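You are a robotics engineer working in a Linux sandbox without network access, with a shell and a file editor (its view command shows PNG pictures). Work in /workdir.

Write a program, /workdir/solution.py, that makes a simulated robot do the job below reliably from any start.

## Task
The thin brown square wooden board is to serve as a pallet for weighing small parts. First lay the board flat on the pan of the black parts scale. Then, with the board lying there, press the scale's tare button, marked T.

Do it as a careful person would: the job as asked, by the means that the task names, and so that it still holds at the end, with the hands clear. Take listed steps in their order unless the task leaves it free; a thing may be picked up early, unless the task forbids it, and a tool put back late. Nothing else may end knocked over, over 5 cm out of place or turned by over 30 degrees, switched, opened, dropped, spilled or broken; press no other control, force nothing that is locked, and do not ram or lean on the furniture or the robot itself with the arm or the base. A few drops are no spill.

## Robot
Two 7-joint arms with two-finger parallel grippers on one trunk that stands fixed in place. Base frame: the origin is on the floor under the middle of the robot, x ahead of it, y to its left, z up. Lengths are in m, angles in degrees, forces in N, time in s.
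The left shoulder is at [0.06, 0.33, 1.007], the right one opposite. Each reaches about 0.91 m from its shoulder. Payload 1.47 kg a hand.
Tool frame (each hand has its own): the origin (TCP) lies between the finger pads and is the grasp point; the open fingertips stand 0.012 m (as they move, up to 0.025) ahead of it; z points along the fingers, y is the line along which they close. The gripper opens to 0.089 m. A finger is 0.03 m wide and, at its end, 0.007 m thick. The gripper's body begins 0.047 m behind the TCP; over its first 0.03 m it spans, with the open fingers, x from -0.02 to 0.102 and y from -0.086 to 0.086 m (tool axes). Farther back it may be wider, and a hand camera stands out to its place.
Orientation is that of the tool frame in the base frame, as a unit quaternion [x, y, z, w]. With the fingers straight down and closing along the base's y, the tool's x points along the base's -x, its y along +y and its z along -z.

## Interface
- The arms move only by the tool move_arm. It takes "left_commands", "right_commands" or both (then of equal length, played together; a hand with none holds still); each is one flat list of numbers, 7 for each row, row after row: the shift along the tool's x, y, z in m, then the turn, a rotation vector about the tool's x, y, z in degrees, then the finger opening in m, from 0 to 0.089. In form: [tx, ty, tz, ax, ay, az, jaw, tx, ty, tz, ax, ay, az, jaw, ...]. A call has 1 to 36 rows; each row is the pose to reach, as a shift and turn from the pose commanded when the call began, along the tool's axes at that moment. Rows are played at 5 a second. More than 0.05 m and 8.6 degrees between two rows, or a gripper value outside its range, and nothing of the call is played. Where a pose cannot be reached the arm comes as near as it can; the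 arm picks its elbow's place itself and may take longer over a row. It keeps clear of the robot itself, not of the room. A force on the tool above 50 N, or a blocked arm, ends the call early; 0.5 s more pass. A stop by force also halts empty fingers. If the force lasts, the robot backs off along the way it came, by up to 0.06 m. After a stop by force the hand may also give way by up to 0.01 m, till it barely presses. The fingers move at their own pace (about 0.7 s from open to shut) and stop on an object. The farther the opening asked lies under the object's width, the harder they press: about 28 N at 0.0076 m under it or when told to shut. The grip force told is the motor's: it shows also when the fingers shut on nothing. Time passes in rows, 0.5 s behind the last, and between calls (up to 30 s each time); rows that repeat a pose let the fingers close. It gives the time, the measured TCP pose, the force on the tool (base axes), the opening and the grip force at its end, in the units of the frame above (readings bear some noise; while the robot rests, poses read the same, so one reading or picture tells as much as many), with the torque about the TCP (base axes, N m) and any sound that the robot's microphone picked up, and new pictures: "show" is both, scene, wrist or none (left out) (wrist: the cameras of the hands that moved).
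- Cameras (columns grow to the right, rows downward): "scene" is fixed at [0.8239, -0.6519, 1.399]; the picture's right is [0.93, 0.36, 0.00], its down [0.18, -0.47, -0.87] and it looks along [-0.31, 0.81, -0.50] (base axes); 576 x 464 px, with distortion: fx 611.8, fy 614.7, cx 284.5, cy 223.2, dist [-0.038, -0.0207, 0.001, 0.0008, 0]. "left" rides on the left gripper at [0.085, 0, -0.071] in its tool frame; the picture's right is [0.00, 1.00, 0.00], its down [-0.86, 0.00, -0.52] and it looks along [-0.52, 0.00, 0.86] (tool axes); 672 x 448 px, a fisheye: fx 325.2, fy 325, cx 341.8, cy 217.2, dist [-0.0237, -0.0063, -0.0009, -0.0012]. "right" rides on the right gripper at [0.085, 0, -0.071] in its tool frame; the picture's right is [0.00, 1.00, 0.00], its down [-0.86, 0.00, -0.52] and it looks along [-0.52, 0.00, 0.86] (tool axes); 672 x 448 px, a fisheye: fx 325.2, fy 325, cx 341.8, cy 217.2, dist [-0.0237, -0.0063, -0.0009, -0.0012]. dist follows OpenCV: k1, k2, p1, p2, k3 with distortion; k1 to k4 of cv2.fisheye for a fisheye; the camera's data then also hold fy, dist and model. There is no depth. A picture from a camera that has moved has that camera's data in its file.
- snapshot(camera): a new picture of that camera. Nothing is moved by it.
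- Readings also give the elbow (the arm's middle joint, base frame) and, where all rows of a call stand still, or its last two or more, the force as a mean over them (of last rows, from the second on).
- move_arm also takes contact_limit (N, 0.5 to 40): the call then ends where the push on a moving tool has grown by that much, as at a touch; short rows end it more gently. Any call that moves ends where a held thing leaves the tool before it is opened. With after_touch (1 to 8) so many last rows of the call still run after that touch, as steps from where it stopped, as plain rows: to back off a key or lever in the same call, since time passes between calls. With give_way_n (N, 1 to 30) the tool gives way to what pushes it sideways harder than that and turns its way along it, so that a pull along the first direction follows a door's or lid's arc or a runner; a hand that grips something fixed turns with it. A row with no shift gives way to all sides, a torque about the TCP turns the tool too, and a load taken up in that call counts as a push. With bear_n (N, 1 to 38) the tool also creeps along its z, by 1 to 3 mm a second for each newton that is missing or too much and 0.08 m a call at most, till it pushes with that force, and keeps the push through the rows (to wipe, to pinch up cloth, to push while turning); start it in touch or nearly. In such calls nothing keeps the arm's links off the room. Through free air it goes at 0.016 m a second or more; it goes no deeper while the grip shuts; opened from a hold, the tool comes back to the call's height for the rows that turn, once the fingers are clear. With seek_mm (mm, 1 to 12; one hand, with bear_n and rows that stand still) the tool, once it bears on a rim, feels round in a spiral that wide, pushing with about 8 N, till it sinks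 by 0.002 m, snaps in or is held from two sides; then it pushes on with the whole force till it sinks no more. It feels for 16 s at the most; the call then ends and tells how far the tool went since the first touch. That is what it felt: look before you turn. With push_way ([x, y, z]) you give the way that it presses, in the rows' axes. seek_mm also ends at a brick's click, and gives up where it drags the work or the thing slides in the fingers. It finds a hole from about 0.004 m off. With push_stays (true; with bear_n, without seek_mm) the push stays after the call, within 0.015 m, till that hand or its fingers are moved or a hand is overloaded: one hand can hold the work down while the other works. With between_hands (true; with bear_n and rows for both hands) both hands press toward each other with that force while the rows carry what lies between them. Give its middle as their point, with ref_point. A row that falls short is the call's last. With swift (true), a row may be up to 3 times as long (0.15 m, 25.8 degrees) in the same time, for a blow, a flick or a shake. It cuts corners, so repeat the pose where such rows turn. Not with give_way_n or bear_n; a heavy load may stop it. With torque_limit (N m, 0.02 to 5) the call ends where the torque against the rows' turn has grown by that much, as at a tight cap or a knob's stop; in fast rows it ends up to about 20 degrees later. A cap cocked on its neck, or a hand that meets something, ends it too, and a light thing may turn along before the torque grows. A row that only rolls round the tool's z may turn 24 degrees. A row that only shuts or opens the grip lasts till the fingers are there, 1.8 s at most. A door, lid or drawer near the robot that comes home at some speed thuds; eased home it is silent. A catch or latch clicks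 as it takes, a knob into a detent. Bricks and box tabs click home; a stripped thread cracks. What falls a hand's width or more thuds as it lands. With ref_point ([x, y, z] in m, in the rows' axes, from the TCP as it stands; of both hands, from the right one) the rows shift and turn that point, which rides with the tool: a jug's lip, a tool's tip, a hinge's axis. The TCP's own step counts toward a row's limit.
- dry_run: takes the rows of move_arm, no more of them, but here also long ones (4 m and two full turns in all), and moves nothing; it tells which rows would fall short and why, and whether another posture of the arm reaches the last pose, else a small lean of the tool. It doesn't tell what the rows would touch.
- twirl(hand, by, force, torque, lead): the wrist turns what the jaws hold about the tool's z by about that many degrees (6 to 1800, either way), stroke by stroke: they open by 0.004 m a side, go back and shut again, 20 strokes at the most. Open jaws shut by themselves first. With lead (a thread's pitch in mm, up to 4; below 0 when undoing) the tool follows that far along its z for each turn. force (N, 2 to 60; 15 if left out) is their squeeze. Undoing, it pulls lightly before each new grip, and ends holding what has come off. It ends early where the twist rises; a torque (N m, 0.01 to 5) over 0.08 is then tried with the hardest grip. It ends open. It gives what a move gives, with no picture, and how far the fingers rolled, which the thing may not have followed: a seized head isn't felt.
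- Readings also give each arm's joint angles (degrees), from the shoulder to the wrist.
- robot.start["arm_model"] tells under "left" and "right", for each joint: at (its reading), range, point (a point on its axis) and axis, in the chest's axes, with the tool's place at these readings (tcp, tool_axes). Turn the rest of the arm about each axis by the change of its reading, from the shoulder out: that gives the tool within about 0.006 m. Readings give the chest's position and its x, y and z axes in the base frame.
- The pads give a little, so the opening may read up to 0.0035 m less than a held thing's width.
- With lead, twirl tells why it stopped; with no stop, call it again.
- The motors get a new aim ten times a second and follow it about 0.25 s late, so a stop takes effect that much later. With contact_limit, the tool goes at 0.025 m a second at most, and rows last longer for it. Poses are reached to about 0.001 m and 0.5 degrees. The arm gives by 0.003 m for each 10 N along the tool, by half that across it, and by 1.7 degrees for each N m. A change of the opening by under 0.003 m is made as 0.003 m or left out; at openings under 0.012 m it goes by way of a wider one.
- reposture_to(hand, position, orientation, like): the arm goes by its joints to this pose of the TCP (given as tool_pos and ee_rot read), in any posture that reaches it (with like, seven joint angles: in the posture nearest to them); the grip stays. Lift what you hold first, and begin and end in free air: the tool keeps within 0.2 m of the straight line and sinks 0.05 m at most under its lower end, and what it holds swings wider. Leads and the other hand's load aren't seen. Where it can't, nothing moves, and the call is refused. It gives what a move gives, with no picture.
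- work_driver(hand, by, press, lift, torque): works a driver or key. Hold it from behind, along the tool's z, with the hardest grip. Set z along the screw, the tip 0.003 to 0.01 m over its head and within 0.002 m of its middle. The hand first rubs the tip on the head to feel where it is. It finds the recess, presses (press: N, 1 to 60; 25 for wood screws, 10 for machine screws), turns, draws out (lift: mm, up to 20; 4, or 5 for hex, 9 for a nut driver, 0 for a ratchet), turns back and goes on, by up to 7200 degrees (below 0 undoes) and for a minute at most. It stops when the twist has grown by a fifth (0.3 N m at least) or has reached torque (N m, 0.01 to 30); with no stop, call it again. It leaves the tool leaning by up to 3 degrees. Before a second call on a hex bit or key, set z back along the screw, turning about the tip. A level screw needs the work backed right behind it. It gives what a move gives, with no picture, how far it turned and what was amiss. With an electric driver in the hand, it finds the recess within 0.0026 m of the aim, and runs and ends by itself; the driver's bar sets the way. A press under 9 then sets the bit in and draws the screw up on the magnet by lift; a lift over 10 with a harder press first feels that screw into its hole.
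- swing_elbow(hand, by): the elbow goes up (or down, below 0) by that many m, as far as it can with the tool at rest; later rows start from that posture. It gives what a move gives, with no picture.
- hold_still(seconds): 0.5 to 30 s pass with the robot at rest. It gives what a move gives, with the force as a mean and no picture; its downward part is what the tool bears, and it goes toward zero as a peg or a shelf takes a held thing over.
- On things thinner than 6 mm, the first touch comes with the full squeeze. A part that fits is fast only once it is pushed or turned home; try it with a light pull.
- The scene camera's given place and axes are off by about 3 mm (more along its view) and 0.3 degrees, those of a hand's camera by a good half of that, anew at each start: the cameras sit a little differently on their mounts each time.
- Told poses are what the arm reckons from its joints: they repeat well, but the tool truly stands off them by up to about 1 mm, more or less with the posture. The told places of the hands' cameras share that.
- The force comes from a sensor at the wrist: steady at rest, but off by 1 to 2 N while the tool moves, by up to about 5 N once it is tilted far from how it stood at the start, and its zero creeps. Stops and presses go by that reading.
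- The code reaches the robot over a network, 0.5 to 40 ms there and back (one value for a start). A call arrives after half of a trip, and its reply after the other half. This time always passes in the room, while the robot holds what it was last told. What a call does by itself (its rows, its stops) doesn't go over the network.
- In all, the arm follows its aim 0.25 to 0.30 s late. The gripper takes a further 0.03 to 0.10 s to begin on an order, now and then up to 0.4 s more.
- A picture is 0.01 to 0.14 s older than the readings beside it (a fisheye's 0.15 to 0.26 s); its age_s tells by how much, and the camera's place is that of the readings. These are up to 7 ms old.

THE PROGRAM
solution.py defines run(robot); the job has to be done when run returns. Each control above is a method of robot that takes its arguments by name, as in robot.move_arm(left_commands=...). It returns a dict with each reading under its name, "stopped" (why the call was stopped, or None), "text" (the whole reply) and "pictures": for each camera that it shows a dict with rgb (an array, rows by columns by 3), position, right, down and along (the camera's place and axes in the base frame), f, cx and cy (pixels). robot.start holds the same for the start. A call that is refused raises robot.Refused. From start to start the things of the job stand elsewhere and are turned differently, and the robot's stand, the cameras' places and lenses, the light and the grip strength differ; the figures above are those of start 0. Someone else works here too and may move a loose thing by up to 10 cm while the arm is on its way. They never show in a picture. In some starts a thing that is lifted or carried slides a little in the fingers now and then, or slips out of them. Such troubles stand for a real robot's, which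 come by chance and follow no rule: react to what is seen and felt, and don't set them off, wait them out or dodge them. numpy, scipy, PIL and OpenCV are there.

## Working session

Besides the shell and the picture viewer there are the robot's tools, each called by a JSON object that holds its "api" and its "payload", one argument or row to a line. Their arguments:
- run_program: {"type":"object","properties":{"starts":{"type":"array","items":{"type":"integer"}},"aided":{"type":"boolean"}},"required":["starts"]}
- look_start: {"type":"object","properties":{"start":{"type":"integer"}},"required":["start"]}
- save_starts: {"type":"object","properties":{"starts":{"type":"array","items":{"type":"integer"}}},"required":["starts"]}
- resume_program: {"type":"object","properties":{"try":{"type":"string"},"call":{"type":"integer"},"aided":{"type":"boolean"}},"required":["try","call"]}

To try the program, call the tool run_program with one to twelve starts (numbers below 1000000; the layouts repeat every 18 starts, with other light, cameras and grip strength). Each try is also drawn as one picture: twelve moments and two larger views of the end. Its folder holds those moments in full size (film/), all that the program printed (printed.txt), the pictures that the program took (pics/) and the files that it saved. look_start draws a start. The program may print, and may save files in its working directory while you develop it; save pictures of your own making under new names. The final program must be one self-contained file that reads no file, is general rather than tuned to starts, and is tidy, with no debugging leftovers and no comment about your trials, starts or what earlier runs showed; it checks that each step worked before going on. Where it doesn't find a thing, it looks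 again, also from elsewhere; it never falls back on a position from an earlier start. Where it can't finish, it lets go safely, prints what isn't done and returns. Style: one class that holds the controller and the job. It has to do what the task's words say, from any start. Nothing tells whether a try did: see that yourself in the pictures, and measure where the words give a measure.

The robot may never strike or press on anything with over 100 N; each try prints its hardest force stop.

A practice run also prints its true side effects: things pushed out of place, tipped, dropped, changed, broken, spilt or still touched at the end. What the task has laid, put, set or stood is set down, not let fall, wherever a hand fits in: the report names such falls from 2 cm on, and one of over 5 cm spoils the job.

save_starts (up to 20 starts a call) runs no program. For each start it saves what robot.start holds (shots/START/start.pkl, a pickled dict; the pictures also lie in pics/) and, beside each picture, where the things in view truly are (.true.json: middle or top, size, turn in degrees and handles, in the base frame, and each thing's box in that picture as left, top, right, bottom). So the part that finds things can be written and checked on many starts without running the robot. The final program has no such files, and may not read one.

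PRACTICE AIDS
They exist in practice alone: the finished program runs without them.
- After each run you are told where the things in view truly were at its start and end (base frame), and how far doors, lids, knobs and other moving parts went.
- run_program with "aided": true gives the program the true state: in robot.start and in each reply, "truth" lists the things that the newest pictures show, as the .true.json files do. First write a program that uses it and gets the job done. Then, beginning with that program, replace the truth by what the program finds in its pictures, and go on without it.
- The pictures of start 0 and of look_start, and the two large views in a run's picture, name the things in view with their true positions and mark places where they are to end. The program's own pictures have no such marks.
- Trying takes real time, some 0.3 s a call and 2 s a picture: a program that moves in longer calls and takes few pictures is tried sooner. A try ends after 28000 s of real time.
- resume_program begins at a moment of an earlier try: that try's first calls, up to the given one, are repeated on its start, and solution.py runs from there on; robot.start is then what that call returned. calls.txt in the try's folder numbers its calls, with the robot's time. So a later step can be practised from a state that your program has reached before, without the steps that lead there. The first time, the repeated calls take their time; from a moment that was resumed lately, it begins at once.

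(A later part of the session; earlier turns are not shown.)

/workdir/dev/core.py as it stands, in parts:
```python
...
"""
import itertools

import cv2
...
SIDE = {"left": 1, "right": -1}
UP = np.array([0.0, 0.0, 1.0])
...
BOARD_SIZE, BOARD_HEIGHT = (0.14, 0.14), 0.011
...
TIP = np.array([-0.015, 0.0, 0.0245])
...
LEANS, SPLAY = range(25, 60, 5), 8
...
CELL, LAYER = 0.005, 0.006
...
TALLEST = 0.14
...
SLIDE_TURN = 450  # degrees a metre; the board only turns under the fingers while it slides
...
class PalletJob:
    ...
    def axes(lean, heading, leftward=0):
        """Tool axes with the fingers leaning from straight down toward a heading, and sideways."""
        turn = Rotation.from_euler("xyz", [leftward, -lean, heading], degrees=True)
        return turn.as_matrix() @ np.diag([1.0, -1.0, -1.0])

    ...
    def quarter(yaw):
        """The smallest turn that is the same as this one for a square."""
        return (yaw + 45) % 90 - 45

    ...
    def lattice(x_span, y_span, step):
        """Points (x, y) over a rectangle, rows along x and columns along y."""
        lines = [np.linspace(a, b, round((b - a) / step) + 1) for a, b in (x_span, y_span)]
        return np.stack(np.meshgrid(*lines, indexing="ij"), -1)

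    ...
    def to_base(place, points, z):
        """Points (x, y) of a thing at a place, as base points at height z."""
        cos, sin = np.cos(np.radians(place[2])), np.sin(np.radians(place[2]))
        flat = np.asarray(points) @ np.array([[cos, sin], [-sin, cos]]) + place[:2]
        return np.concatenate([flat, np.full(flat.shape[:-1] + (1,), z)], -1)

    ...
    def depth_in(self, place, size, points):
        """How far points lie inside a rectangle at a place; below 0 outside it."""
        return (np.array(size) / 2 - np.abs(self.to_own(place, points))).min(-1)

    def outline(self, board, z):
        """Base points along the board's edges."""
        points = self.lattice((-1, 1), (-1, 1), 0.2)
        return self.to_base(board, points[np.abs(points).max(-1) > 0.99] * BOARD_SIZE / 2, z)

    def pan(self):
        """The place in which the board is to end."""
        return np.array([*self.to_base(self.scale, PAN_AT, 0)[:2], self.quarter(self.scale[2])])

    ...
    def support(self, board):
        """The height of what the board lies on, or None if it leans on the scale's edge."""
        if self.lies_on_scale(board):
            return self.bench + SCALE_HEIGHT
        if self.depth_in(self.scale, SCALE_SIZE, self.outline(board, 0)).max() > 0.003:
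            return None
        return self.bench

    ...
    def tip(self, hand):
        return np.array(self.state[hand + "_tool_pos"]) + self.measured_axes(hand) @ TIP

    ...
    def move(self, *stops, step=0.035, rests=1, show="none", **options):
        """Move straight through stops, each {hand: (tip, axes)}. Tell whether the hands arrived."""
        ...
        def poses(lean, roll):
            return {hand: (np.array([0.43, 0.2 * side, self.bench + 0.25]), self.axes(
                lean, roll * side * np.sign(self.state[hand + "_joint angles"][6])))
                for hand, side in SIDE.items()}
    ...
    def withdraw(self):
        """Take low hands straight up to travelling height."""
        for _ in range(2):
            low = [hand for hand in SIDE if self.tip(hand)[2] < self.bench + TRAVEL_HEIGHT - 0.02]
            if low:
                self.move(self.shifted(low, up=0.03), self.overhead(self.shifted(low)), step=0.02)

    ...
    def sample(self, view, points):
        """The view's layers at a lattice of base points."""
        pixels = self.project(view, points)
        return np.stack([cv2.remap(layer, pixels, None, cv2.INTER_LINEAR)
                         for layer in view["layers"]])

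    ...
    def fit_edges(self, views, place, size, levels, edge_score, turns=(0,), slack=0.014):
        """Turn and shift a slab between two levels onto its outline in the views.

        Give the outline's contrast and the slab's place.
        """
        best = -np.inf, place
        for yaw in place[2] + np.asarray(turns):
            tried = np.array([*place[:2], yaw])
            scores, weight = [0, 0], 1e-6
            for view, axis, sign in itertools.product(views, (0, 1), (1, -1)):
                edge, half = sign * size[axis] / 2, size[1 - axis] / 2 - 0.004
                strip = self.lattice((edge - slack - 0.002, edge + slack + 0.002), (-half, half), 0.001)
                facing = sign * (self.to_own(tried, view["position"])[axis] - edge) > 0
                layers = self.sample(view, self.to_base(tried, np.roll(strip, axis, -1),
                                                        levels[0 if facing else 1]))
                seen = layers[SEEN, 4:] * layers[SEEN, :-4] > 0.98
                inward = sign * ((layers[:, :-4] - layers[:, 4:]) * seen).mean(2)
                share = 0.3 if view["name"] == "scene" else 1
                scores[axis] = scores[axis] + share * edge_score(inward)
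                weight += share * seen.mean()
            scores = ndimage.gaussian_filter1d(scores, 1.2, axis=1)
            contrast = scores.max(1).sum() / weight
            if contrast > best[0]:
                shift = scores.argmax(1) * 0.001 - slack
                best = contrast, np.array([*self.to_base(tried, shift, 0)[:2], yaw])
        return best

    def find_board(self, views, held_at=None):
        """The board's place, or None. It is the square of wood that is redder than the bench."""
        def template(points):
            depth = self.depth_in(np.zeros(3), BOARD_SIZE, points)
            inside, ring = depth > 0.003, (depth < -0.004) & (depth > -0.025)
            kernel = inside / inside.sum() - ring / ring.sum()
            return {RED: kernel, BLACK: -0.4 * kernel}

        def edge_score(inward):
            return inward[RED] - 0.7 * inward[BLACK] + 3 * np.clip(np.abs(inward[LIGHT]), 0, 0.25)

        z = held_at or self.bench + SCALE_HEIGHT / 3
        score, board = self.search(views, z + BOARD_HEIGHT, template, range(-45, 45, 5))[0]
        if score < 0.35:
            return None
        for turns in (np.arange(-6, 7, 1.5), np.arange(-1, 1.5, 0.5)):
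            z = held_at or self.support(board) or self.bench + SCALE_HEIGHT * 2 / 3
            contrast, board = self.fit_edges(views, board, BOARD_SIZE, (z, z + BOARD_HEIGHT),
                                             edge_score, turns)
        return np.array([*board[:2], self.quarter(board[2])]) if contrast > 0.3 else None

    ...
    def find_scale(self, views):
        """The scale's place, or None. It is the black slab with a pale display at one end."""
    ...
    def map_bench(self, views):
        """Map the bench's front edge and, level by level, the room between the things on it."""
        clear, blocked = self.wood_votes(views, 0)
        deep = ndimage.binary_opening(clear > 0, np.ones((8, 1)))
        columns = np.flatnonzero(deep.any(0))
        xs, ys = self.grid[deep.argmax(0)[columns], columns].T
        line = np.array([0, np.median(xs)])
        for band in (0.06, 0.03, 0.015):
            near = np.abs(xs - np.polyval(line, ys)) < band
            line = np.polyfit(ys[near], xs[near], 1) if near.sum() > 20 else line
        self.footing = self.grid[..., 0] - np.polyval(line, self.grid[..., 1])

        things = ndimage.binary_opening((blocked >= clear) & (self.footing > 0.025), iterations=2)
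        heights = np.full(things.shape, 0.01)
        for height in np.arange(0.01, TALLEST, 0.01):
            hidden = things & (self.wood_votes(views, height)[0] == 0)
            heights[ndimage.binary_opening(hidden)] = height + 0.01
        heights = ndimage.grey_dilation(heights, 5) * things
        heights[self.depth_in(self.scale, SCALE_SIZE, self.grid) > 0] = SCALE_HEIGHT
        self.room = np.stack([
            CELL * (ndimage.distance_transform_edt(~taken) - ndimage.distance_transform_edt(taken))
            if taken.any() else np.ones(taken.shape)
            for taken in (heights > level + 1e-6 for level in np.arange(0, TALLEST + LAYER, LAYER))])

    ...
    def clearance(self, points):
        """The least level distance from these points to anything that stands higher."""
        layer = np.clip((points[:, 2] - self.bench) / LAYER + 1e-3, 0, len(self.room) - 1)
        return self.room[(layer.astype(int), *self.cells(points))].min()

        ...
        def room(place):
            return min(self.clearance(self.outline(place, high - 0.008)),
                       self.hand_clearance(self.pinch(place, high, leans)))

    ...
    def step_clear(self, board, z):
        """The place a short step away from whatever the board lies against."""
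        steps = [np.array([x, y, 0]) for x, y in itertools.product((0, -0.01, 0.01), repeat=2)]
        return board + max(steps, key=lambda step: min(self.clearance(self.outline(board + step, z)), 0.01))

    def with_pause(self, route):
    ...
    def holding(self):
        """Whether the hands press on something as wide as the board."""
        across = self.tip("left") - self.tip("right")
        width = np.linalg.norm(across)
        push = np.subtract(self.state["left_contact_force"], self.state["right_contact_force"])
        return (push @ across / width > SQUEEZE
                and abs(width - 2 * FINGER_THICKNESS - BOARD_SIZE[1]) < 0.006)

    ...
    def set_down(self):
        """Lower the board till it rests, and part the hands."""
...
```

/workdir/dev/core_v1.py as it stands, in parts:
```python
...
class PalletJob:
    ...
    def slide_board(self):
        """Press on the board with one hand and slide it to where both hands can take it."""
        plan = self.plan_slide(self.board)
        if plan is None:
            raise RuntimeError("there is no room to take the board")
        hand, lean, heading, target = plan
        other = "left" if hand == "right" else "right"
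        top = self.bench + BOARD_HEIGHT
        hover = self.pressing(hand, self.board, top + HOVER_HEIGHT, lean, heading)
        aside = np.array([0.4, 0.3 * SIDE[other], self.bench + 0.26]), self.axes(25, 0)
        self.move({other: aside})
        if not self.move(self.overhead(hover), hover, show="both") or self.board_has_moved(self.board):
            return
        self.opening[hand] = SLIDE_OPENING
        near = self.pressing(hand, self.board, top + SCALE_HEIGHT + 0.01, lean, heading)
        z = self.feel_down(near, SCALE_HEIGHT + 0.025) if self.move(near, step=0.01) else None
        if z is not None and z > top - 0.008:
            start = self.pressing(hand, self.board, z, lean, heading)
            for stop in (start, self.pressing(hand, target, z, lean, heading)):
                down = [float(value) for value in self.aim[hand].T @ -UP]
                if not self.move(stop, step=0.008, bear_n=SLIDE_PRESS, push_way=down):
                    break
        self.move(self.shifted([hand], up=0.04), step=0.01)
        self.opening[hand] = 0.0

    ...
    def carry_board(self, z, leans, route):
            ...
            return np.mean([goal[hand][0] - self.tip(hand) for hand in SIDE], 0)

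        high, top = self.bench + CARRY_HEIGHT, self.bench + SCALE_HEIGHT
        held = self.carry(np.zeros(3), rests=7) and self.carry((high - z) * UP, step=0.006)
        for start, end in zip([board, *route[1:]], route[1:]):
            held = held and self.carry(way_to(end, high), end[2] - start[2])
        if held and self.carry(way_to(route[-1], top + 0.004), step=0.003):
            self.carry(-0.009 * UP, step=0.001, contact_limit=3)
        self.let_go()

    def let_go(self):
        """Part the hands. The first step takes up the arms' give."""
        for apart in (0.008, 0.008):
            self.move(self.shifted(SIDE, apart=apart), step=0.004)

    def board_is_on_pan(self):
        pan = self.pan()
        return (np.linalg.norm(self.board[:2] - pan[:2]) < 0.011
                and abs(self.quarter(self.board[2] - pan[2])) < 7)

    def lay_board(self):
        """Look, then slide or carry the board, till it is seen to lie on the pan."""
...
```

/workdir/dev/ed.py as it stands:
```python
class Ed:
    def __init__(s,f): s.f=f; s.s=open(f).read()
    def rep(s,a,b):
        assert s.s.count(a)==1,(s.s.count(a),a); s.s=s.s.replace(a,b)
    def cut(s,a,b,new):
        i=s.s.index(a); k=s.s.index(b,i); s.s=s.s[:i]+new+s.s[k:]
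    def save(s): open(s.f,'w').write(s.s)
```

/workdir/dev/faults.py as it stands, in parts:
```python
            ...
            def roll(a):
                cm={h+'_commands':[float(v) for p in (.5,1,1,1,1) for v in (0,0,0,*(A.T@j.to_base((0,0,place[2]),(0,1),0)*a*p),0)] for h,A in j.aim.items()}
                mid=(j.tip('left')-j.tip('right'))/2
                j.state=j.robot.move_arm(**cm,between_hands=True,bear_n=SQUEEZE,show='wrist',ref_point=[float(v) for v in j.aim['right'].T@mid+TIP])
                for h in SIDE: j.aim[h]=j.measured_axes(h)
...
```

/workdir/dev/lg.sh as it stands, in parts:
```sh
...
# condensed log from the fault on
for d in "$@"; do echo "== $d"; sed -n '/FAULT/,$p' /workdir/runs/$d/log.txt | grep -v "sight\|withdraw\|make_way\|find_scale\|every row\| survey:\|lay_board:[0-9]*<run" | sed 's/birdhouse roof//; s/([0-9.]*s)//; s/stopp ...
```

View /workdir/runs/016_start103/film.png

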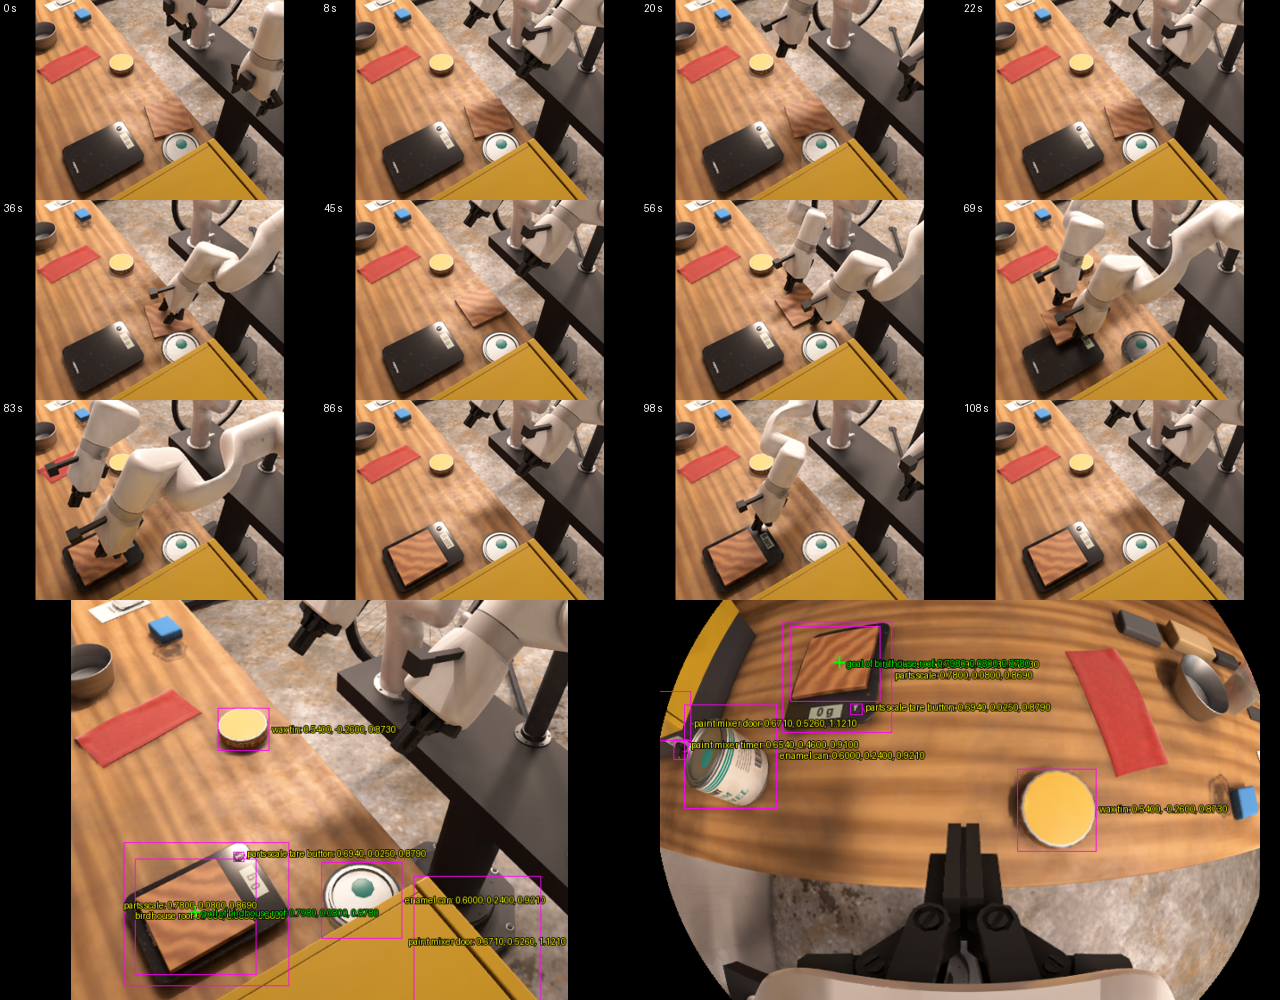

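```bash
cd /workdir/runs && for d in 016_start10*; do echo "== $d"; grep -h "find_board\|hangs_well\|plan_slide\|display\|press_tare T\|press_tare F\|centre_over\|covered" $d/log.txt | grep -v "^[0-9]" | sed 's/([0-9.]*s)//; s/np.float64//g; s/  */ /g; s/find_board/B/' | tr '\n' ';' | cut -c1-700; echo; done; cat 016_start103/log.txt | grep "^[0-9]" | cut -c1-150
```

```text
== 016_start100
 B [ 0.567 -0.077 31.5 ] ; B [ 0.568 -0.076 32. ] ; B [ 0.567 -0.078 31.5 ] ; B [ 0.566 -0.078 31.5 ] ; B [ 0.568 -0.079 31.5 ] ; hangs_well True ; B [ 0.655 -0.061 15.5 ] ; hangs_well True ; B [ 0.762 -0.042 -0.5 ] ; hangs_well True ; B [0.849 0.034 0.5 ] ; centre_over_pan True ; B [0.851 0.037 0. ] ; B [0.852 0.035 0. ] ; press_tare True ; B [ 0.852 0.035 -0.5 ] ; display_shows_zero True ;

== 016_start101
 B [ 0.564 0.039 -8. ] ; B [ 0.564 0.039 -8. ] ; plan_slide ('left', 25, (-0.5), ([0.54, 0.01, 0.5 ])) ; B [ 0.563 0.039 -8. ] ; B [ 0.54 0.011 -1.5 ] ; B [ 0.54 0.011 -2. ] ; B [ 0.539 0.009 -1.5 ] ; B [ 0.538 0.008 -1.5 ] ; hangs_well True ; B [ 0.595 0.005 -0.5 ] ; hangs_well True ; B [ 0.723 -0.009 0. ] ; hangs_well True ; B [0.8 0.081 1. ] ; centre_over_pan True ; B [0.8 0.082 1.5 ] ; B [0.801 0.082 1.5 ] ; press_tare True ; B [0.8 0.082 1.5 ] ; display_shows_zero True ;

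== 016_start102
 B [ 0.513 0.008 23.5 ] ; B [ 0.513 0.008 23. ] ; plan_slide ('left', 25, (-5.594257774283214), ([ 0.52 , -0.03 , 5.594])) ; B [ 0.51 0.007 23. ] ; B [ 0.525 -0.027 7. ] ; B [ 0.525 -0.026 6. ] ; B [ 0.525 -0.026 6.5 ] ; B [ 0.524 -0.027 8.5 ] ; hangs_well True ; B [ 0.598 -0.039 3. ] ; hangs_well True ; B [ 0.743 -0.067 -0.5 ] ; hangs_well True ; B [0.796 0.032 1. ] ; centre_over_pan True ; B [0.795 0.032 1. ] ; B [0.799 0.031 0.5 ] ; press_tare True ; B [0.799 0.031 0.5 ] ; display_shows_zero True ;

== 016_start103
 B [ 0.524 0.068 -15.5 ] ; B [ 0.524 0.068 -15.5 ] ; plan_slide ('left', 25, (-1.0), ([0.52, 0.01, 1. ])) ; B [ 0.524 0.068 -15.5 ] ; B [ 0.519 0.01 -2. ] ; B [ 0.519 0.009 -1.5 ] ; B [ 0.519 0.008 -1.5 ] ; B [ 0.519 0.011 -2. ] ; hangs_well True ; B [0.598 0.002 0. ] ; hangs_well True ; B [ 0.716 -0.009 0.5 ] ; hangs_well True ; B [0.799 0.083 1.5 ] ; centre_over_pan True ; B [0.8 0.085 0.5 ] ; B [0.799 0.084 0.5 ] ; press_tare True ; B [0.799 0.084 0.5 ] ; display_shows_zero True ;

== 016_start104
 B [0.502 0.062 8. ] ; B [0.503 0.062 8. ] ; B [0.502 0.062 8. ] ; B [0.501 0.063 8.5 ] ; B [0.5 0.061 8. ] ; hangs_well True ; B [0.539 0.06 6.5 ] ; hangs_well True ; B [0.675 0.045 0. ] ; hangs_well True ; B [0.75 0.134 0. ] ; centre_over_pan True ; B [0.75 0.134 1.5 ] ; B [0.75 0.134 1. ] ; press_tare True ; B [0.75 0.133 1. ] ; display_shows_zero True ;

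== 016_start105
 B [ 0.523 0.054 39.5 ] ; B [ 0.523 0.054 39.5 ] ; B [ 0.522 0.054 40. ] ; B [ 0.521 0.055 39. ] ; B [ 0.521 0.054 41. ] ; hangs_well True ; B [ 0.591 0.055 26.5 ] ; hangs_well True ; B [ 0.737 0.059 -2. ] ; hangs_well True ; B [0.796 0.134 1. ] ; centre_over_pan True ; B [0.797 0.134 0. ] ; B [0.799 0.134 0. ] ; press_tare True ; B [0.799 0.134 0. ] ; display_shows_zero True ;

1 get_ready:216<run:865 t6 l[ 430  200 1108] r[ 430 -200 1107] F[0 0 0] F[0 0 0] 
2 survey:460<run:866 t8 l[ 470  140 1097] r[ 470 -140 1097] F[0 0 0] F[0 0 0] 
3 make_way:221<feel_bench:657 t13 l[ 400  300 1119] F[0 0 0] 
4 feel_bench:658<run:867 t15 r[525 -90 889] F[0 0 0] 
5 feel_down:232<feel_bench:658 t17 r[525 -90 860] F[0 0 0] stopped in row 9 (right hand): the force on the tool changed by as much as 
6 withdraw:228<survey:457 t20 r[ 525  -90 1031] F[0 0 0] 
7 survey:460<feel_bench:661 t22 l[ 469  140 1101] r[ 470 -139 1100] F[0 0 0] F[0 0 0] 
8 lay_board:799<run:869 t25 l[ 470  140 1101] r[ 470 -141 1101] F[0 0 0] F[0 0 0] 
9 dry every row is in reach
10 make_way:221<slide_board:674 t27 r[ 400 -300 1120] F[0 0 0] 
11 slide_board:675<lay_board:808 t30 l[524  69 933] F[0 0 0] 
12 slide_board:682<lay_board:808 t32 l[525  68 899] F[0 0 0] 
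13 feel_down:232<slide_board:682 t34 l[524  68 869] F[1 0 1] stopped in row 10 (left hand): the force on the tool changed by as much as 
14 bear_down:241<slide_board:684 t36 l[525  68 869] F[-2  2  8] 
15 bear_down:241<slide_board:685 t39 l[520  10 869] F[-1  2  9] 
16 slide_board:686<lay_board:808 t40 l[519  10 903] F[0 0 0] 
17 withdraw:228<survey:457 t42 l[ 519   11 1031] F[0 0 0] 
18 survey:460<lay_board:809 t45 l[ 470  139 1101] r[ 470 -139 1101] F[0 0 0] F[0 0 0] 
19 lay_board:799<run:869 t48 l[ 470  140 1101] r[ 469 -140 1101] F[0 0 0] F[0 0 0] 
20 dry every row is in reach
21 close_in:716<carry_board:774 t50 l[512 100 920] r[508 -79 921] F[0 0 0] F[0 0 0] 
22 close_in:722<carry_board:774 t52 l[512  98 883] r[509 -79 883] F[0 0 0] F[0 0 0] 
23 feel_down:232<close_in:724 t54 l[512  98 863] r[509 -81 863] F[0 0 0] F[0 0 0] 
24 close_in:727<carry_board:774 t56 l[512  98 863] r[508 -79 863] F[0 0 0] F[0 0 0] 
25 close_in:730<carry_board:774 t58 l[511  90 863] r[509 -70 863] F[0 1 0] F[0 0 0] 
26 carry:705<carry_board:778 t60 l[513  84 863] r[511 -65 863] F[-2 12  3] F[ -1 -12   3] 
27 carry:705<carry_to:738 t62 l[511  84 901] r[510 -66 901] F[ 0 12  0] F[  0 -12   0] 
28 carry:705<carry_to:738 t66 l[589  77 903] r[589 -72 903] F[ 0 12  0] F[  0 -12  -1] 
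29 carry:705<carry_to:738 t69 l[706  67 903] r[709 -83 904] F[ 0 12  0] F[  0 -12   0] 
30 carry:705<carry_to:738 t73 l[788 158 903] r[792   8 903] F[ 0 12  0] F[  0 -12  -1] 
31 carry:705<set_down:763 t76 l[787 158 885] r[792   8 885] F[ 0 12  0] F[  0 -12   0] 
32 carry:705<set_down:765 t78 l[788 159 882] r[793   8 881] F[0 2 0] F[ 0 -2  0] stopped in row 8 (left hand): the force on the tool changed by as muc
33 set_down:767<carry_board:786 t79 l[788 167 882] r[793   0 881] F[0 0 0] F[0 0 0] 
34 set_down:767<carry_board:786 t81 l[787 174 882] r[793  -8 882] F[0 0 0] F[0 0 0] 
35 withdraw:228<survey:457 t83 l[ 787  174 1031] r[ 792   -6 1031] F[0 0 0] F[0 0 0] 
36 survey:460<lay_board:809 t86 l[ 470  140 1101] r[ 470 -139 1098] F[0 0 0] F[0 0 0] 
37 make_way:221<inspect_scale:836 t90 l[ 400  300 1121] F[0 0 0] 
38 inspect_scale:839<lay_board:796 t93 r[ 657   27 1008] F[0 0 0] 
39 press_tare:852<run:871 t97 r[696  27 890] F[0 0 0] 
40 feel_down:232<press_tare:854 t98 r[696  27 880] F[0 0 2] stopped in row 6 (right hand): the force on the tool changed by as much as  heard: click
41 bear_down:241<press_tare:857 t100 r[695  27 879] F[-2 -2  7] 
42 press_tare:859<run:871 t102 r[695  27 914] F[0 0 0] 
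43 make_way:221<inspect_scale:836 t102 l[ 400  300 1121] F[0 0 0] 
44 inspect_scale:839<run:872 t104 r[ 655   27 1005] F[0 0 0] 
45 run:875<<lambda>:944 t108 l[ 470  140 1101] r[ 467 -139 1099] F[0 0 0] F[0 0 0] 
```

```bash
cd /workdir/dev && awk 'length>100{print NR": "$0}' core.py; python3 - <<'E'
import ast,re
s=open('core.py').read(); t=ast.parse(s)
names=[n.name for n in ast.walk(t) if isinstance(n,ast.FunctionDef)]+[n.id for a in t.body if isinstance(a,ast.Assign) for n in ast.walk(a.targets[0]) if isinstance(n,ast.Name)]
print([n for n in names if len(re.findall(r'\b'+n+r'\b',s))<2])
E
sed -n 650,890p core.py
```

```text
183:         return {hand: (self.tip(hand) + up * UP + SIDE[hand] * spread, self.aim[hand]) for hand in hands}
221:         self.move({other: (np.array([0.4, 0.3 * SIDE[other], self.bench + 0.26]), self.axes(25, 0))})
241:         return self.move(pose, step=0.008, rests=3, bear_n=force, push_way=[float(value) for value in down])
276:         hue, chroma, light = np.degrees(np.arctan2(yellow, red)), np.hypot(red, yellow), logs.mean(2)
286:         top = top[1:, (top[0] > 0.99) & (np.abs(top[1] - 52) < 18) & (top[2] > 0.35) & (top[3] > 3.8)]
326:                 strip = self.lattice((edge - slack - 0.002, edge + slack + 0.002), (-half, half), 0.001)
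410:         found = [(view["position"], self.find_scale([view])) for view in views if view["name"] in SIDE]
453:             for taken in (heights > level + 1e-6 for level in np.arange(0, TALLEST + LAYER, LAYER))])
535:             poses[hand] = self.to_base(board, own, z), self.axes(lean, board[2], -SIDE[hand] * SPLAY)
584:         return board + max(steps, key=lambda step: min(self.clearance(self.outline(board + step, z)), 0.01))
590:             clear = list(itertools.takewhile(lambda place: self.support(place) == self.bench, places))
603:             turn, most = self.quarter(self.pan()[2] - board[2]), SLIDE_TURN * np.linalg.norm(spot - board[:2])
627:             for hand, heading in itertools.product(SIDE, np.array([0, -20, 20, -40, 40]) - target[2]):
634:                         options.append((min(room, 0.03) - 1e-4 * lean + 5e-5 * own_side, hand, lean, heading))
652:             free = np.min([self.room[0], self.footing, -self.depth_in(self.board, BOARD_SIZE, self.grid)], 0)
746:         elif self.missed_scale_at is None or np.linalg.norm((self.missed_scale_at - self.scale)[:2]) > 0.01:
751:             shift, turn = np.array([*(self.pan() - board)[:2], 0]), self.quarter(self.pan()[2] - board[2])
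881:             left = "taring the scale" if laid else "laying the board on the pan and taring the scale"
['__init__']
        """Touch the bare bench to learn its exact height."""
        for _ in range(3):
            free = np.min([self.room[0], self.footing, -self.depth_in(self.board, BOARD_SIZE, self.grid)], 0)
            merit = np.minimum(free, 0.08) - 0.2 * np.linalg.norm(self.grid - LOOKOUTS[0], axis=2)
            spot = self.grid[np.unravel_index(merit.argmax(), merit.shape)]
            hand = "left" if spot[1] > 0 else "right"
            near = {hand: (np.array([*spot, self.bench + 0.03]), self.axes(LEANS[0], 0))}
            self.make_way(hand)
            touch = self.feel_down(near, 0.06) if self.move(self.overhead(near), near) else None
            self.bench_felt = touch is not None
            self.bench = touch or self.bench
            self.survey()
            if self.bench_felt and self.depth_in(self.board, BOARD_SIZE, spot) < -0.01:
                return
        raise RuntimeError("the top of the bench could not be felt")

    def slide_board(self):
        """Press on the board with one hand and slide it to a better place."""
        top = (self.support(self.board) or self.bench) + BOARD_HEIGHT
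        plan = self.plan_slide(self.board, top)
        if plan is None:
            raise RuntimeError("there is no room to take the board")
        hand, lean, heading, target = plan
        hover = self.pressing(hand, self.board, top + HOVER_HEIGHT, lean, heading)
        self.make_way(hand)
        if not self.move(self.overhead(hover), hover, show="both"):
            return
        board = self.board_still_at(self.board, 0.015)
        if board is None:
            return
        self.opening[hand] = SLIDE_OPENING
        near = self.pressing(hand, board, top + SCALE_HEIGHT + 0.01, lean, heading)
        z = self.feel_down(near, SCALE_HEIGHT + 0.02) if self.move(near, step=0.01) else None
        if z is not None and z > top - 0.005:
            if self.bear_down(self.pressing(hand, board, z, lean, heading), SLIDE_PRESS):
                self.bear_down(self.pressing(hand, target, z, lean, heading), SLIDE_PRESS)
        self.move(self.shifted([hand], up=0.04), step=0.01)
        self.opening[hand] = 0.0

    def holding(self):
        """Whether the hands press on something as wide as the board."""
        across = self.tip("left") - self.tip("right")
        width = np.linalg.norm(across)
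        push = np.subtract(self.state["left_contact_force"], self.state["right_contact_force"])
        return (push @ across / width > SQUEEZE
                and abs(width - 2 * FINGER_THICKNESS - BOARD_SIZE[1]) < 0.006)

    def carry(self, shift, turn=0.0, step=0.012, rests=1, show="none", **options):
        """Shift and turn the board between the pressing hands. Tell whether that went well."""
        count = min(1 + int(max(np.linalg.norm(shift) / step, abs(turn) / 3)), 36 - rests)
        parts = [*np.arange(1, count + 1) / count] + [1] * rests
        commands = {hand + "_commands": [float(value) for part in parts for value in
                                         (*aim.T @ shift * part, *aim.T @ UP * turn * part, 0)]
                    for hand, aim in self.aim.items()}
        middle = (self.tip("left") - self.tip("right")) / 2
        self.state = self.robot.move_arm(
            **commands, between_hands=True, bear_n=SQUEEZE, show=show,
            ref_point=[float(value) for value in self.aim["right"].T @ middle + TIP], **options)
        for hand in SIDE:
            turned = Rotation.from_euler("z", turn, degrees=True).as_matrix() @ self.aim[hand]
            self.note_aim(hand, turned, 3)
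        return not self.state["stopped"] and self.holding()

    def close_in(self, z, leans):
        """Bring the fingers down beside the board. Give its place, or None if that went amiss."""
        hover = self.pinch(self.board, z + HOVER_HEIGHT, leans, FINGER_GAP)
        if not self.move(self.overhead(hover), hover, show="both"):
            return None
        board = self.board_still_at(self.board, 0.01)
        if board is None:
            return None
        near = self.pinch(board, z + 2 * BOARD_HEIGHT, leans, FINGER_GAP)
        if not self.move(near, step=0.01):
            return None
        touch = self.feel_down(near, 2 * BOARD_HEIGHT - GRIP_HEIGHT)
        if touch is not None and touch > z + 2 * GRIP_HEIGHT:
            return None
        self.move(self.pinch(board, z + GRIP_HEIGHT, leans, FINGER_GAP), show="both")
        if self.board_still_at(board, 0.011) is None:
            return None
        self.move(self.pinch(board, z + GRIP_HEIGHT, leans, 0.004), step=0.004)
        return board

    def carry_to(self, place, leans, step=0.012):
        """Bring the held board to hang over a place, and look. Tell whether that went well."""
        goal = self.pinch(place, self.bench + CARRY_HEIGHT + GRIP_HEIGHT, leans)
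        shift = np.mean([goal[hand][0] - self.tip(hand) for hand in SIDE], 0)
        turn = Rotation.from_matrix(goal["left"][1] @ self.aim["left"].T).as_rotvec(degrees=True)[2]
        return self.holding() and self.carry(shift, turn, step, rests=3, show="wrist")

    def centre_over_pan(self):
        """Make up for any slip of the board. Tell whether the scale still stands under it."""
        views = self.views()
        rim, scale = self.fit_rim(views, self.scale, [0])
        if rim > 0.15:
            self.scale = scale
        elif self.missed_scale_at is None or np.linalg.norm((self.missed_scale_at - self.scale)[:2]) > 0.01:
            self.missed_scale_at = self.scale
            return False
        board = self.find_board(views, held_at=self.bench + CARRY_HEIGHT)
        if board is not None:
            shift, turn = np.array([*(self.pan() - board)[:2], 0]), self.quarter(self.pan()[2] - board[2])
            if 0.006 < np.linalg.norm(shift) < 0.05 or 5 < abs(turn) < 20:
                self.carry(shift, turn, step=0.004)
        return True

    def set_down(self):
        """Lower the board till it rests, and part the hands."""
        def way_down_to(level):
            return (level + GRIP_HEIGHT - np.mean([self.tip(hand)[2] for hand in SIDE])) * UP

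        just_over_scale = way_down_to(self.bench + SCALE_HEIGHT + 0.004)
        if self.holding() and just_over_scale[2] < 0:
            self.carry(just_over_scale, step=0.003)
        if self.holding():
            self.carry(way_down_to(self.bench - 0.005), step=0.001, contact_limit=3)
        for _ in range(2):  # the first step only takes up the arms' give
            self.move(self.shifted(SIDE, apart=0.008), step=0.004)

    def carry_board(self, z, leans, route):
        """Pinch the board, carry it along the route and set it down on the pan.

        Where a look on the way shows something amiss, the board goes back to where it lay.
        """
        board = self.close_in(z, leans)
        if board is None:
            return
        route = self.with_pause([self.step_clear(board, z), *route[1:]])
        self.carry(np.zeros(3), rests=7)
        for index, place in enumerate(route):
            if not self.carry_to(place, leans, step=0.012 if index else 0.006):
                break
            if not (self.centre_over_pan() if place is route[-1] else self.hangs_well(place)):
                for passed in reversed(route[:index]):
                    self.carry_to(passed, leans)
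                break
        self.set_down()

    def board_is_on_pan(self, shift, turn=45):
        """Whether the board lies within this shift and turn of the pan's middle."""
        off = self.board - self.pan()
        return np.linalg.norm(off[:2]) < shift and abs(self.quarter(off[2])) <= turn

    def lay_board(self):
        """Look and move the board till it is seen to lie on the pan, squarely if it can be."""
        for attempt in range(10):
            inspected = self.lies_on_scale(self.board) and self.inspect_scale() is not None
            if inspected and self.board_is_on_pan(0.01, 7):
                return
            self.move(self.lookout(*LOOKOUTS[0]))
            z = self.support(self.board)
            plan = None if z is None else self.plan_carry(self.board, z, 0.012)
            if inspected and self.board_is_on_pan(PAN_TOLERANCE) and (plan is None or attempt > 5):
                if self.inspect_scale() is not None:
                    return
            elif plan:
                self.carry_board(z, *plan)
            else:
                self.slide_board()
            self.survey()
        raise RuntimeError("the board could not be brought onto the pan")

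    def display_shows_zero(self, view):
        """Whether the writing is as short as '0 g', which leaves both ends of the display blank."""
        patch = self.lattice((-0.008, 0.008), (-0.027, 0.027), 0.0005) + DISPLAY_AT
        light = self.sample(view, self.to_base(self.scale, patch, self.bench + SCALE_HEIGHT))[LIGHT]
        ink = np.flatnonzero((light < np.percentile(light, 85) - 0.4).mean(0) > 0.15)
        return ink.size > 0 and 0.015 < np.ptp(ink) * 0.0005 < 0.036

    def plan_press(self):
        """The hand and its axes that have the most room for pressing the tare button."""
        button = self.to_base(self.scale, BUTTON_AT, self.bench + SCALE_HEIGHT)
        options = []
        for hand in ("right", "left"):
            for lean in LEANS[1:]:
                pose = button, self.axes(lean, 0)
                if self.spare_reach(hand, *pose) > 0.03:
                    options.append((min(self.hand_clearance({hand: pose}), 0.04), hand, pose[1]))
                    break
        if not options:
            raise RuntimeError("the tare button is out of reach")
        return max(options, key=lambda option: option[0])[1:]

    def inspect_scale(self):
        """Find the scale and the board on it from close by. Give that view, or None."""
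        hand, axes = self.plan_press()
        self.make_way(hand)
        for back, aside in ((0.04, 0.0), (0.08, 0.05), (0.02, -0.05)):
            eye = self.to_base(self.scale, BUTTON_AT, self.bench + 0.145) - (back, aside, 0)
            self.move({hand: (eye, axes)}, show="wrist")
            views = self.views()
            scale, board = self.find_scale(views), self.find_board(views)
            if scale is not None and board is not None:
                self.scale, self.board = scale, board
                return views[0]
        return None

    def press_tare(self, force):
        """Feel for the tare button and press it. Tell whether it clicked."""
        hand, axes = self.plan_press()
        button = self.to_base(self.scale, BUTTON_AT, self.bench + SCALE_HEIGHT + BUTTON_HEIGHT)
        near = {hand: (button + 0.008 * UP, axes)}
        if not self.move({hand: (button + 0.04 * UP, axes)}, near, step=0.015):
            return False
        touch = self.feel_down(near, 0.016)
        heard = self.state["text"]
        if touch is not None and abs(touch - button[2]) < 0.005:
            self.bear_down(self.shifted([hand]), force)
            heard += self.state["text"]
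        self.move(self.shifted([hand], up=0.04), step=0.01)
        return "click" in heard

    def run(self):
        laid = False
        try:
            self.get_ready()
            self.survey()
            self.feel_bench()
            for force in PRESS_FORCES:
                self.lay_board()
                laid = True
                clicked = self.press_tare(force)
                view = self.inspect_scale()
                laid = view is not None and self.board_is_on_pan(PAN_TOLERANCE + 0.003)
                if laid and clicked and self.display_shows_zero(view):
                    self.move(self.lookout(*LOOKOUTS[0]))
                    print("Done: the board lies on the pan and the scale is tared.")
                    return
                self.survey()
            raise RuntimeError("the scale was not seen to take the tare")
        except (RuntimeError, self.robot.Refused) as trouble:
            left = "taring the scale" if laid else "laying the board on the pan and taring the scale"
            print(f"Not done: {left} ({trouble}).")
            self.withdraw()


def run(robot):
    PalletJob(robot).run()
```

```bash
cd /workdir/dev && python3 - <<'E'
from ed import Ed
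e=Ed('core.py')
e.rep('''        return {hand: (self.tip(hand) + up * UP + SIDE[hand] * spread, self.aim[hand]) for hand in hands}''',
'''        return {hand: (self.tip(hand) + up * UP + SIDE[hand] * spread, self.aim[hand])
                for hand in hands}''')
e.rep('''        self.move({other: (np.array([0.4, 0.3 * SIDE[other], self.bench + 0.26]), self.axes(25, 0))})''',
'''        aside = np.array([0.4, 0.3 * SIDE[other], self.bench + 0.26])
        self.move({other: (aside, self.axes(25, 0))})''')
e.rep('''        return self.move(pose, step=0.008, rests=3, bear_n=force, push_way=[float(value) for value in down])''',
'''        return self.move(pose, step=0.008, rests=3, bear_n=force, push_way=down.tolist())''')
e.rep('''        hue, chroma, light = np.degrees(np.arctan2(yellow, red)), np.hypot(red, yellow), logs.mean(2)
''','''        hue, chroma = np.degrees(np.arctan2(yellow, red)), np.hypot(red, yellow)
        light = logs.mean(2)
''')
e.rep('''        top = top[1:, (top[0] > 0.99) & (np.abs(top[1] - 52) < 18) & (top[2] > 0.35) & (top[3] > 3.8)]
''','''        brown = (top[0] > 0.99) & (np.abs(top[1] - 52) < 18) & (top[2] > 0.35) & (top[3] > 3.8)
        top = top[1:, brown]
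''')
e.rep('''                strip = self.lattice((edge - slack - 0.002, edge + slack + 0.002), (-half, half), 0.001)
''','''                across = edge - slack - 0.002, edge + slack + 0.002
                strip = np.roll(self.lattice(across, (-half, half), 0.001), axis, -1)
''')
e.rep('''                layers = self.sample(view, self.to_base(tried, np.roll(strip, axis, -1),
                                                        levels[0 if facing else 1]))
''','''                layers = self.sample(view, self.to_base(tried, strip, levels[0 if facing else 1]))
''')
e.rep('''        found = [(view["position"], self.find_scale([view])) for view in views if view["name"] in SIDE]''',
'''        found = [(view["position"], self.find_scale([view]))
                 for view in views if view["name"] in SIDE]''')
e.rep('''        self.room = np.stack([
''','''        levels = np.arange(0, TALLEST + LAYER, LAYER)
        self.room = np.stack([
''')
e.rep('''for level in np.arange(0, TALLEST + LAYER, LAYER))])''','''for level in levels)])''')
e.rep('''            poses[hand] = self.to_base(board, own, z), self.axes(lean, board[2], -SIDE[hand] * SPLAY)
''','''            axes = self.axes(lean, board[2], -SIDE[hand] * SPLAY)
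            poses[hand] = self.to_base(board, own, z), axes
''')
e.rep('''        steps = [np.array([x, y, 0]) for x, y in itertools.product((0, -0.01, 0.01), repeat=2)]
        return board + max(steps, key=lambda step: min(self.clearance(self.outline(board + step, z)), 0.01))
''','''        places = [board + (x, y, 0) for x, y in itertools.product((0, -0.01, 0.01), repeat=2)]
        return max(places, key=lambda place: min(self.clearance(self.outline(place, z)), 0.01))
''')
e.rep('''            clear = list(itertools.takewhile(lambda place: self.support(place) == self.bench, places))
            if len(clear) < len(places):
                return route[:index] + clear[1:][-1:] + route[index:]
''','''            over = [self.support(place) != self.bench for place in places]
            if any(over):
                pause = places[1:over.index(True)][-1:]
                return route[:index] + pause + route[index:]
''')
e.rep('''            turn, most = self.quarter(self.pan()[2] - board[2]), SLIDE_TURN * np.linalg.norm(spot - board[:2])
''','''            turn = self.quarter(self.pan()[2] - board[2])
            most = SLIDE_TURN * np.linalg.norm(spot - board[:2])
''')
e.rep('''            options = []
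            for hand, heading in itertools.product(SIDE, np.array([0, -20, 20, -40, 40]) - target[2]):
''','''            options, headings = [], np.array([0, -20, 20, -40, 40]) - target[2]
            for hand, heading in itertools.product(SIDE, headings):
''')
e.rep('''                        options.append((min(room, 0.03) - 1e-4 * lean + 5e-5 * own_side, hand, lean, heading))
''','''                        merit = min(room, 0.03) - 1e-4 * lean + 5e-5 * own_side
                        options.append((merit, hand, lean, heading))
''')
e.rep('''            free = np.min([self.room[0], self.footing, -self.depth_in(self.board, BOARD_SIZE, self.grid)], 0)
''','''            off_board = -self.depth_in(self.board, BOARD_SIZE, self.grid)
            free = np.min([self.room[0], self.footing, off_board], 0)
''')
e.rep('''ref_point=[float(value) for value in self.aim["right"].T @ middle + TIP], **options)''','''ref_point=(self.aim["right"].T @ middle + TIP).tolist(), **options)''')
e.rep('''        """Make up for any slip of the board. Tell whether the scale still stands under it."""
        views = self.views()
''','''        """Make up for any slip of the board. Tell whether the scale still stands under it.

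        Where its rim was missed before and a survey then found it unmoved, the survey is believed.
        """
        views, missed = self.views(), self.missed_scale_at
''')
e.rep('''        elif self.missed_scale_at is None or np.linalg.norm((self.missed_scale_at - self.scale)[:2]) > 0.01:''',
'''        elif missed is None or np.linalg.norm((missed - self.scale)[:2]) > 0.01:''')
e.rep('''            shift, turn = np.array([*(self.pan() - board)[:2], 0]), self.quarter(self.pan()[2] - board[2])
''','''            off = self.pan() - board
            shift, turn = np.array([*off[:2], 0]), self.quarter(off[2])
''')
e.rep('''    def run(self):
        laid = False
''','''    def let_go(self):
        """Set the board down if it is held, and take the hands clear."""
        with contextlib.suppress(self.robot.Refused):
            if self.holding():
                self.set_down()
            self.withdraw()

    def run(self):
        """Lay the board, then tare the scale, and tell how far that got."""
        laid = False
''')
e.rep('''            left = "taring the scale" if laid else "laying the board on the pan and taring the scale"
            print(f"Not done: {left} ({trouble}).")
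            self.withdraw()
''','''            self.let_go()
            laying = "" if laid else "laying the board on the pan and "
            print(f"Not done: {laying}taring the scale ({trouble}).")
''')
e.rep("import itertools\n","import contextlib\nimport itertools\n")
e.save()
E
awk 'length>100{print NR": "$0}' core.py; wc -l core.py; grep -n "#" core.py | grep -v "# ----"; grep -n "open(\|pickle\|truth" core.py; cp core.py ../solution.py; python3 -c "import core"
```

```text
911 core.py
18:# The things. The scale's own x runs from its display toward its pan.
24:# The hand, in its tool frame. It works camera up, leaning forward, so TIP is its lowest edge.
27:HAND_BOXES = [((-0.015, 0.015), (-0.006, 0.006), (0.012, 0.0245)),  # fingertips
28:              ((-0.015, 0.015), (-0.017, 0.017), (-0.02, 0.005)),  # fingers
29:              ((-0.022, 0.038), (-0.058, 0.058), (-0.11, -0.04)),  # housing
30:              ((-0.056, -0.03), (-0.022, 0.022), (-0.135, -0.08)),  # box under the housing
31:              ((0.07, 0.105), (-0.015, 0.015), (-0.1, -0.06)),  # camera
32:              ((-0.04, 0.04), (-0.045, 0.045), (-0.2, -0.13)),  # flange
33:              ((-0.13, 0.04), (-0.08, 0.08), (-0.29, -0.22))]  # wrist
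37:# The work. Heights are those of TIP or of the board's underside over what lies below.
44:SLIDE_TURN = 450  # degrees a metre; the board only turns under the fingers while it slides
48:# The layers of a view: is the pixel seen, how wood-, board- and black-like it is, how bright.
60:        self.bench = self.state["chest position"][2] - 0.15  # a guess till it is seen and felt
472:            if scale is None and self.scale is not None:  # the board may cover the display
782:        for _ in range(2):  # the first step only takes up the arms' give
```

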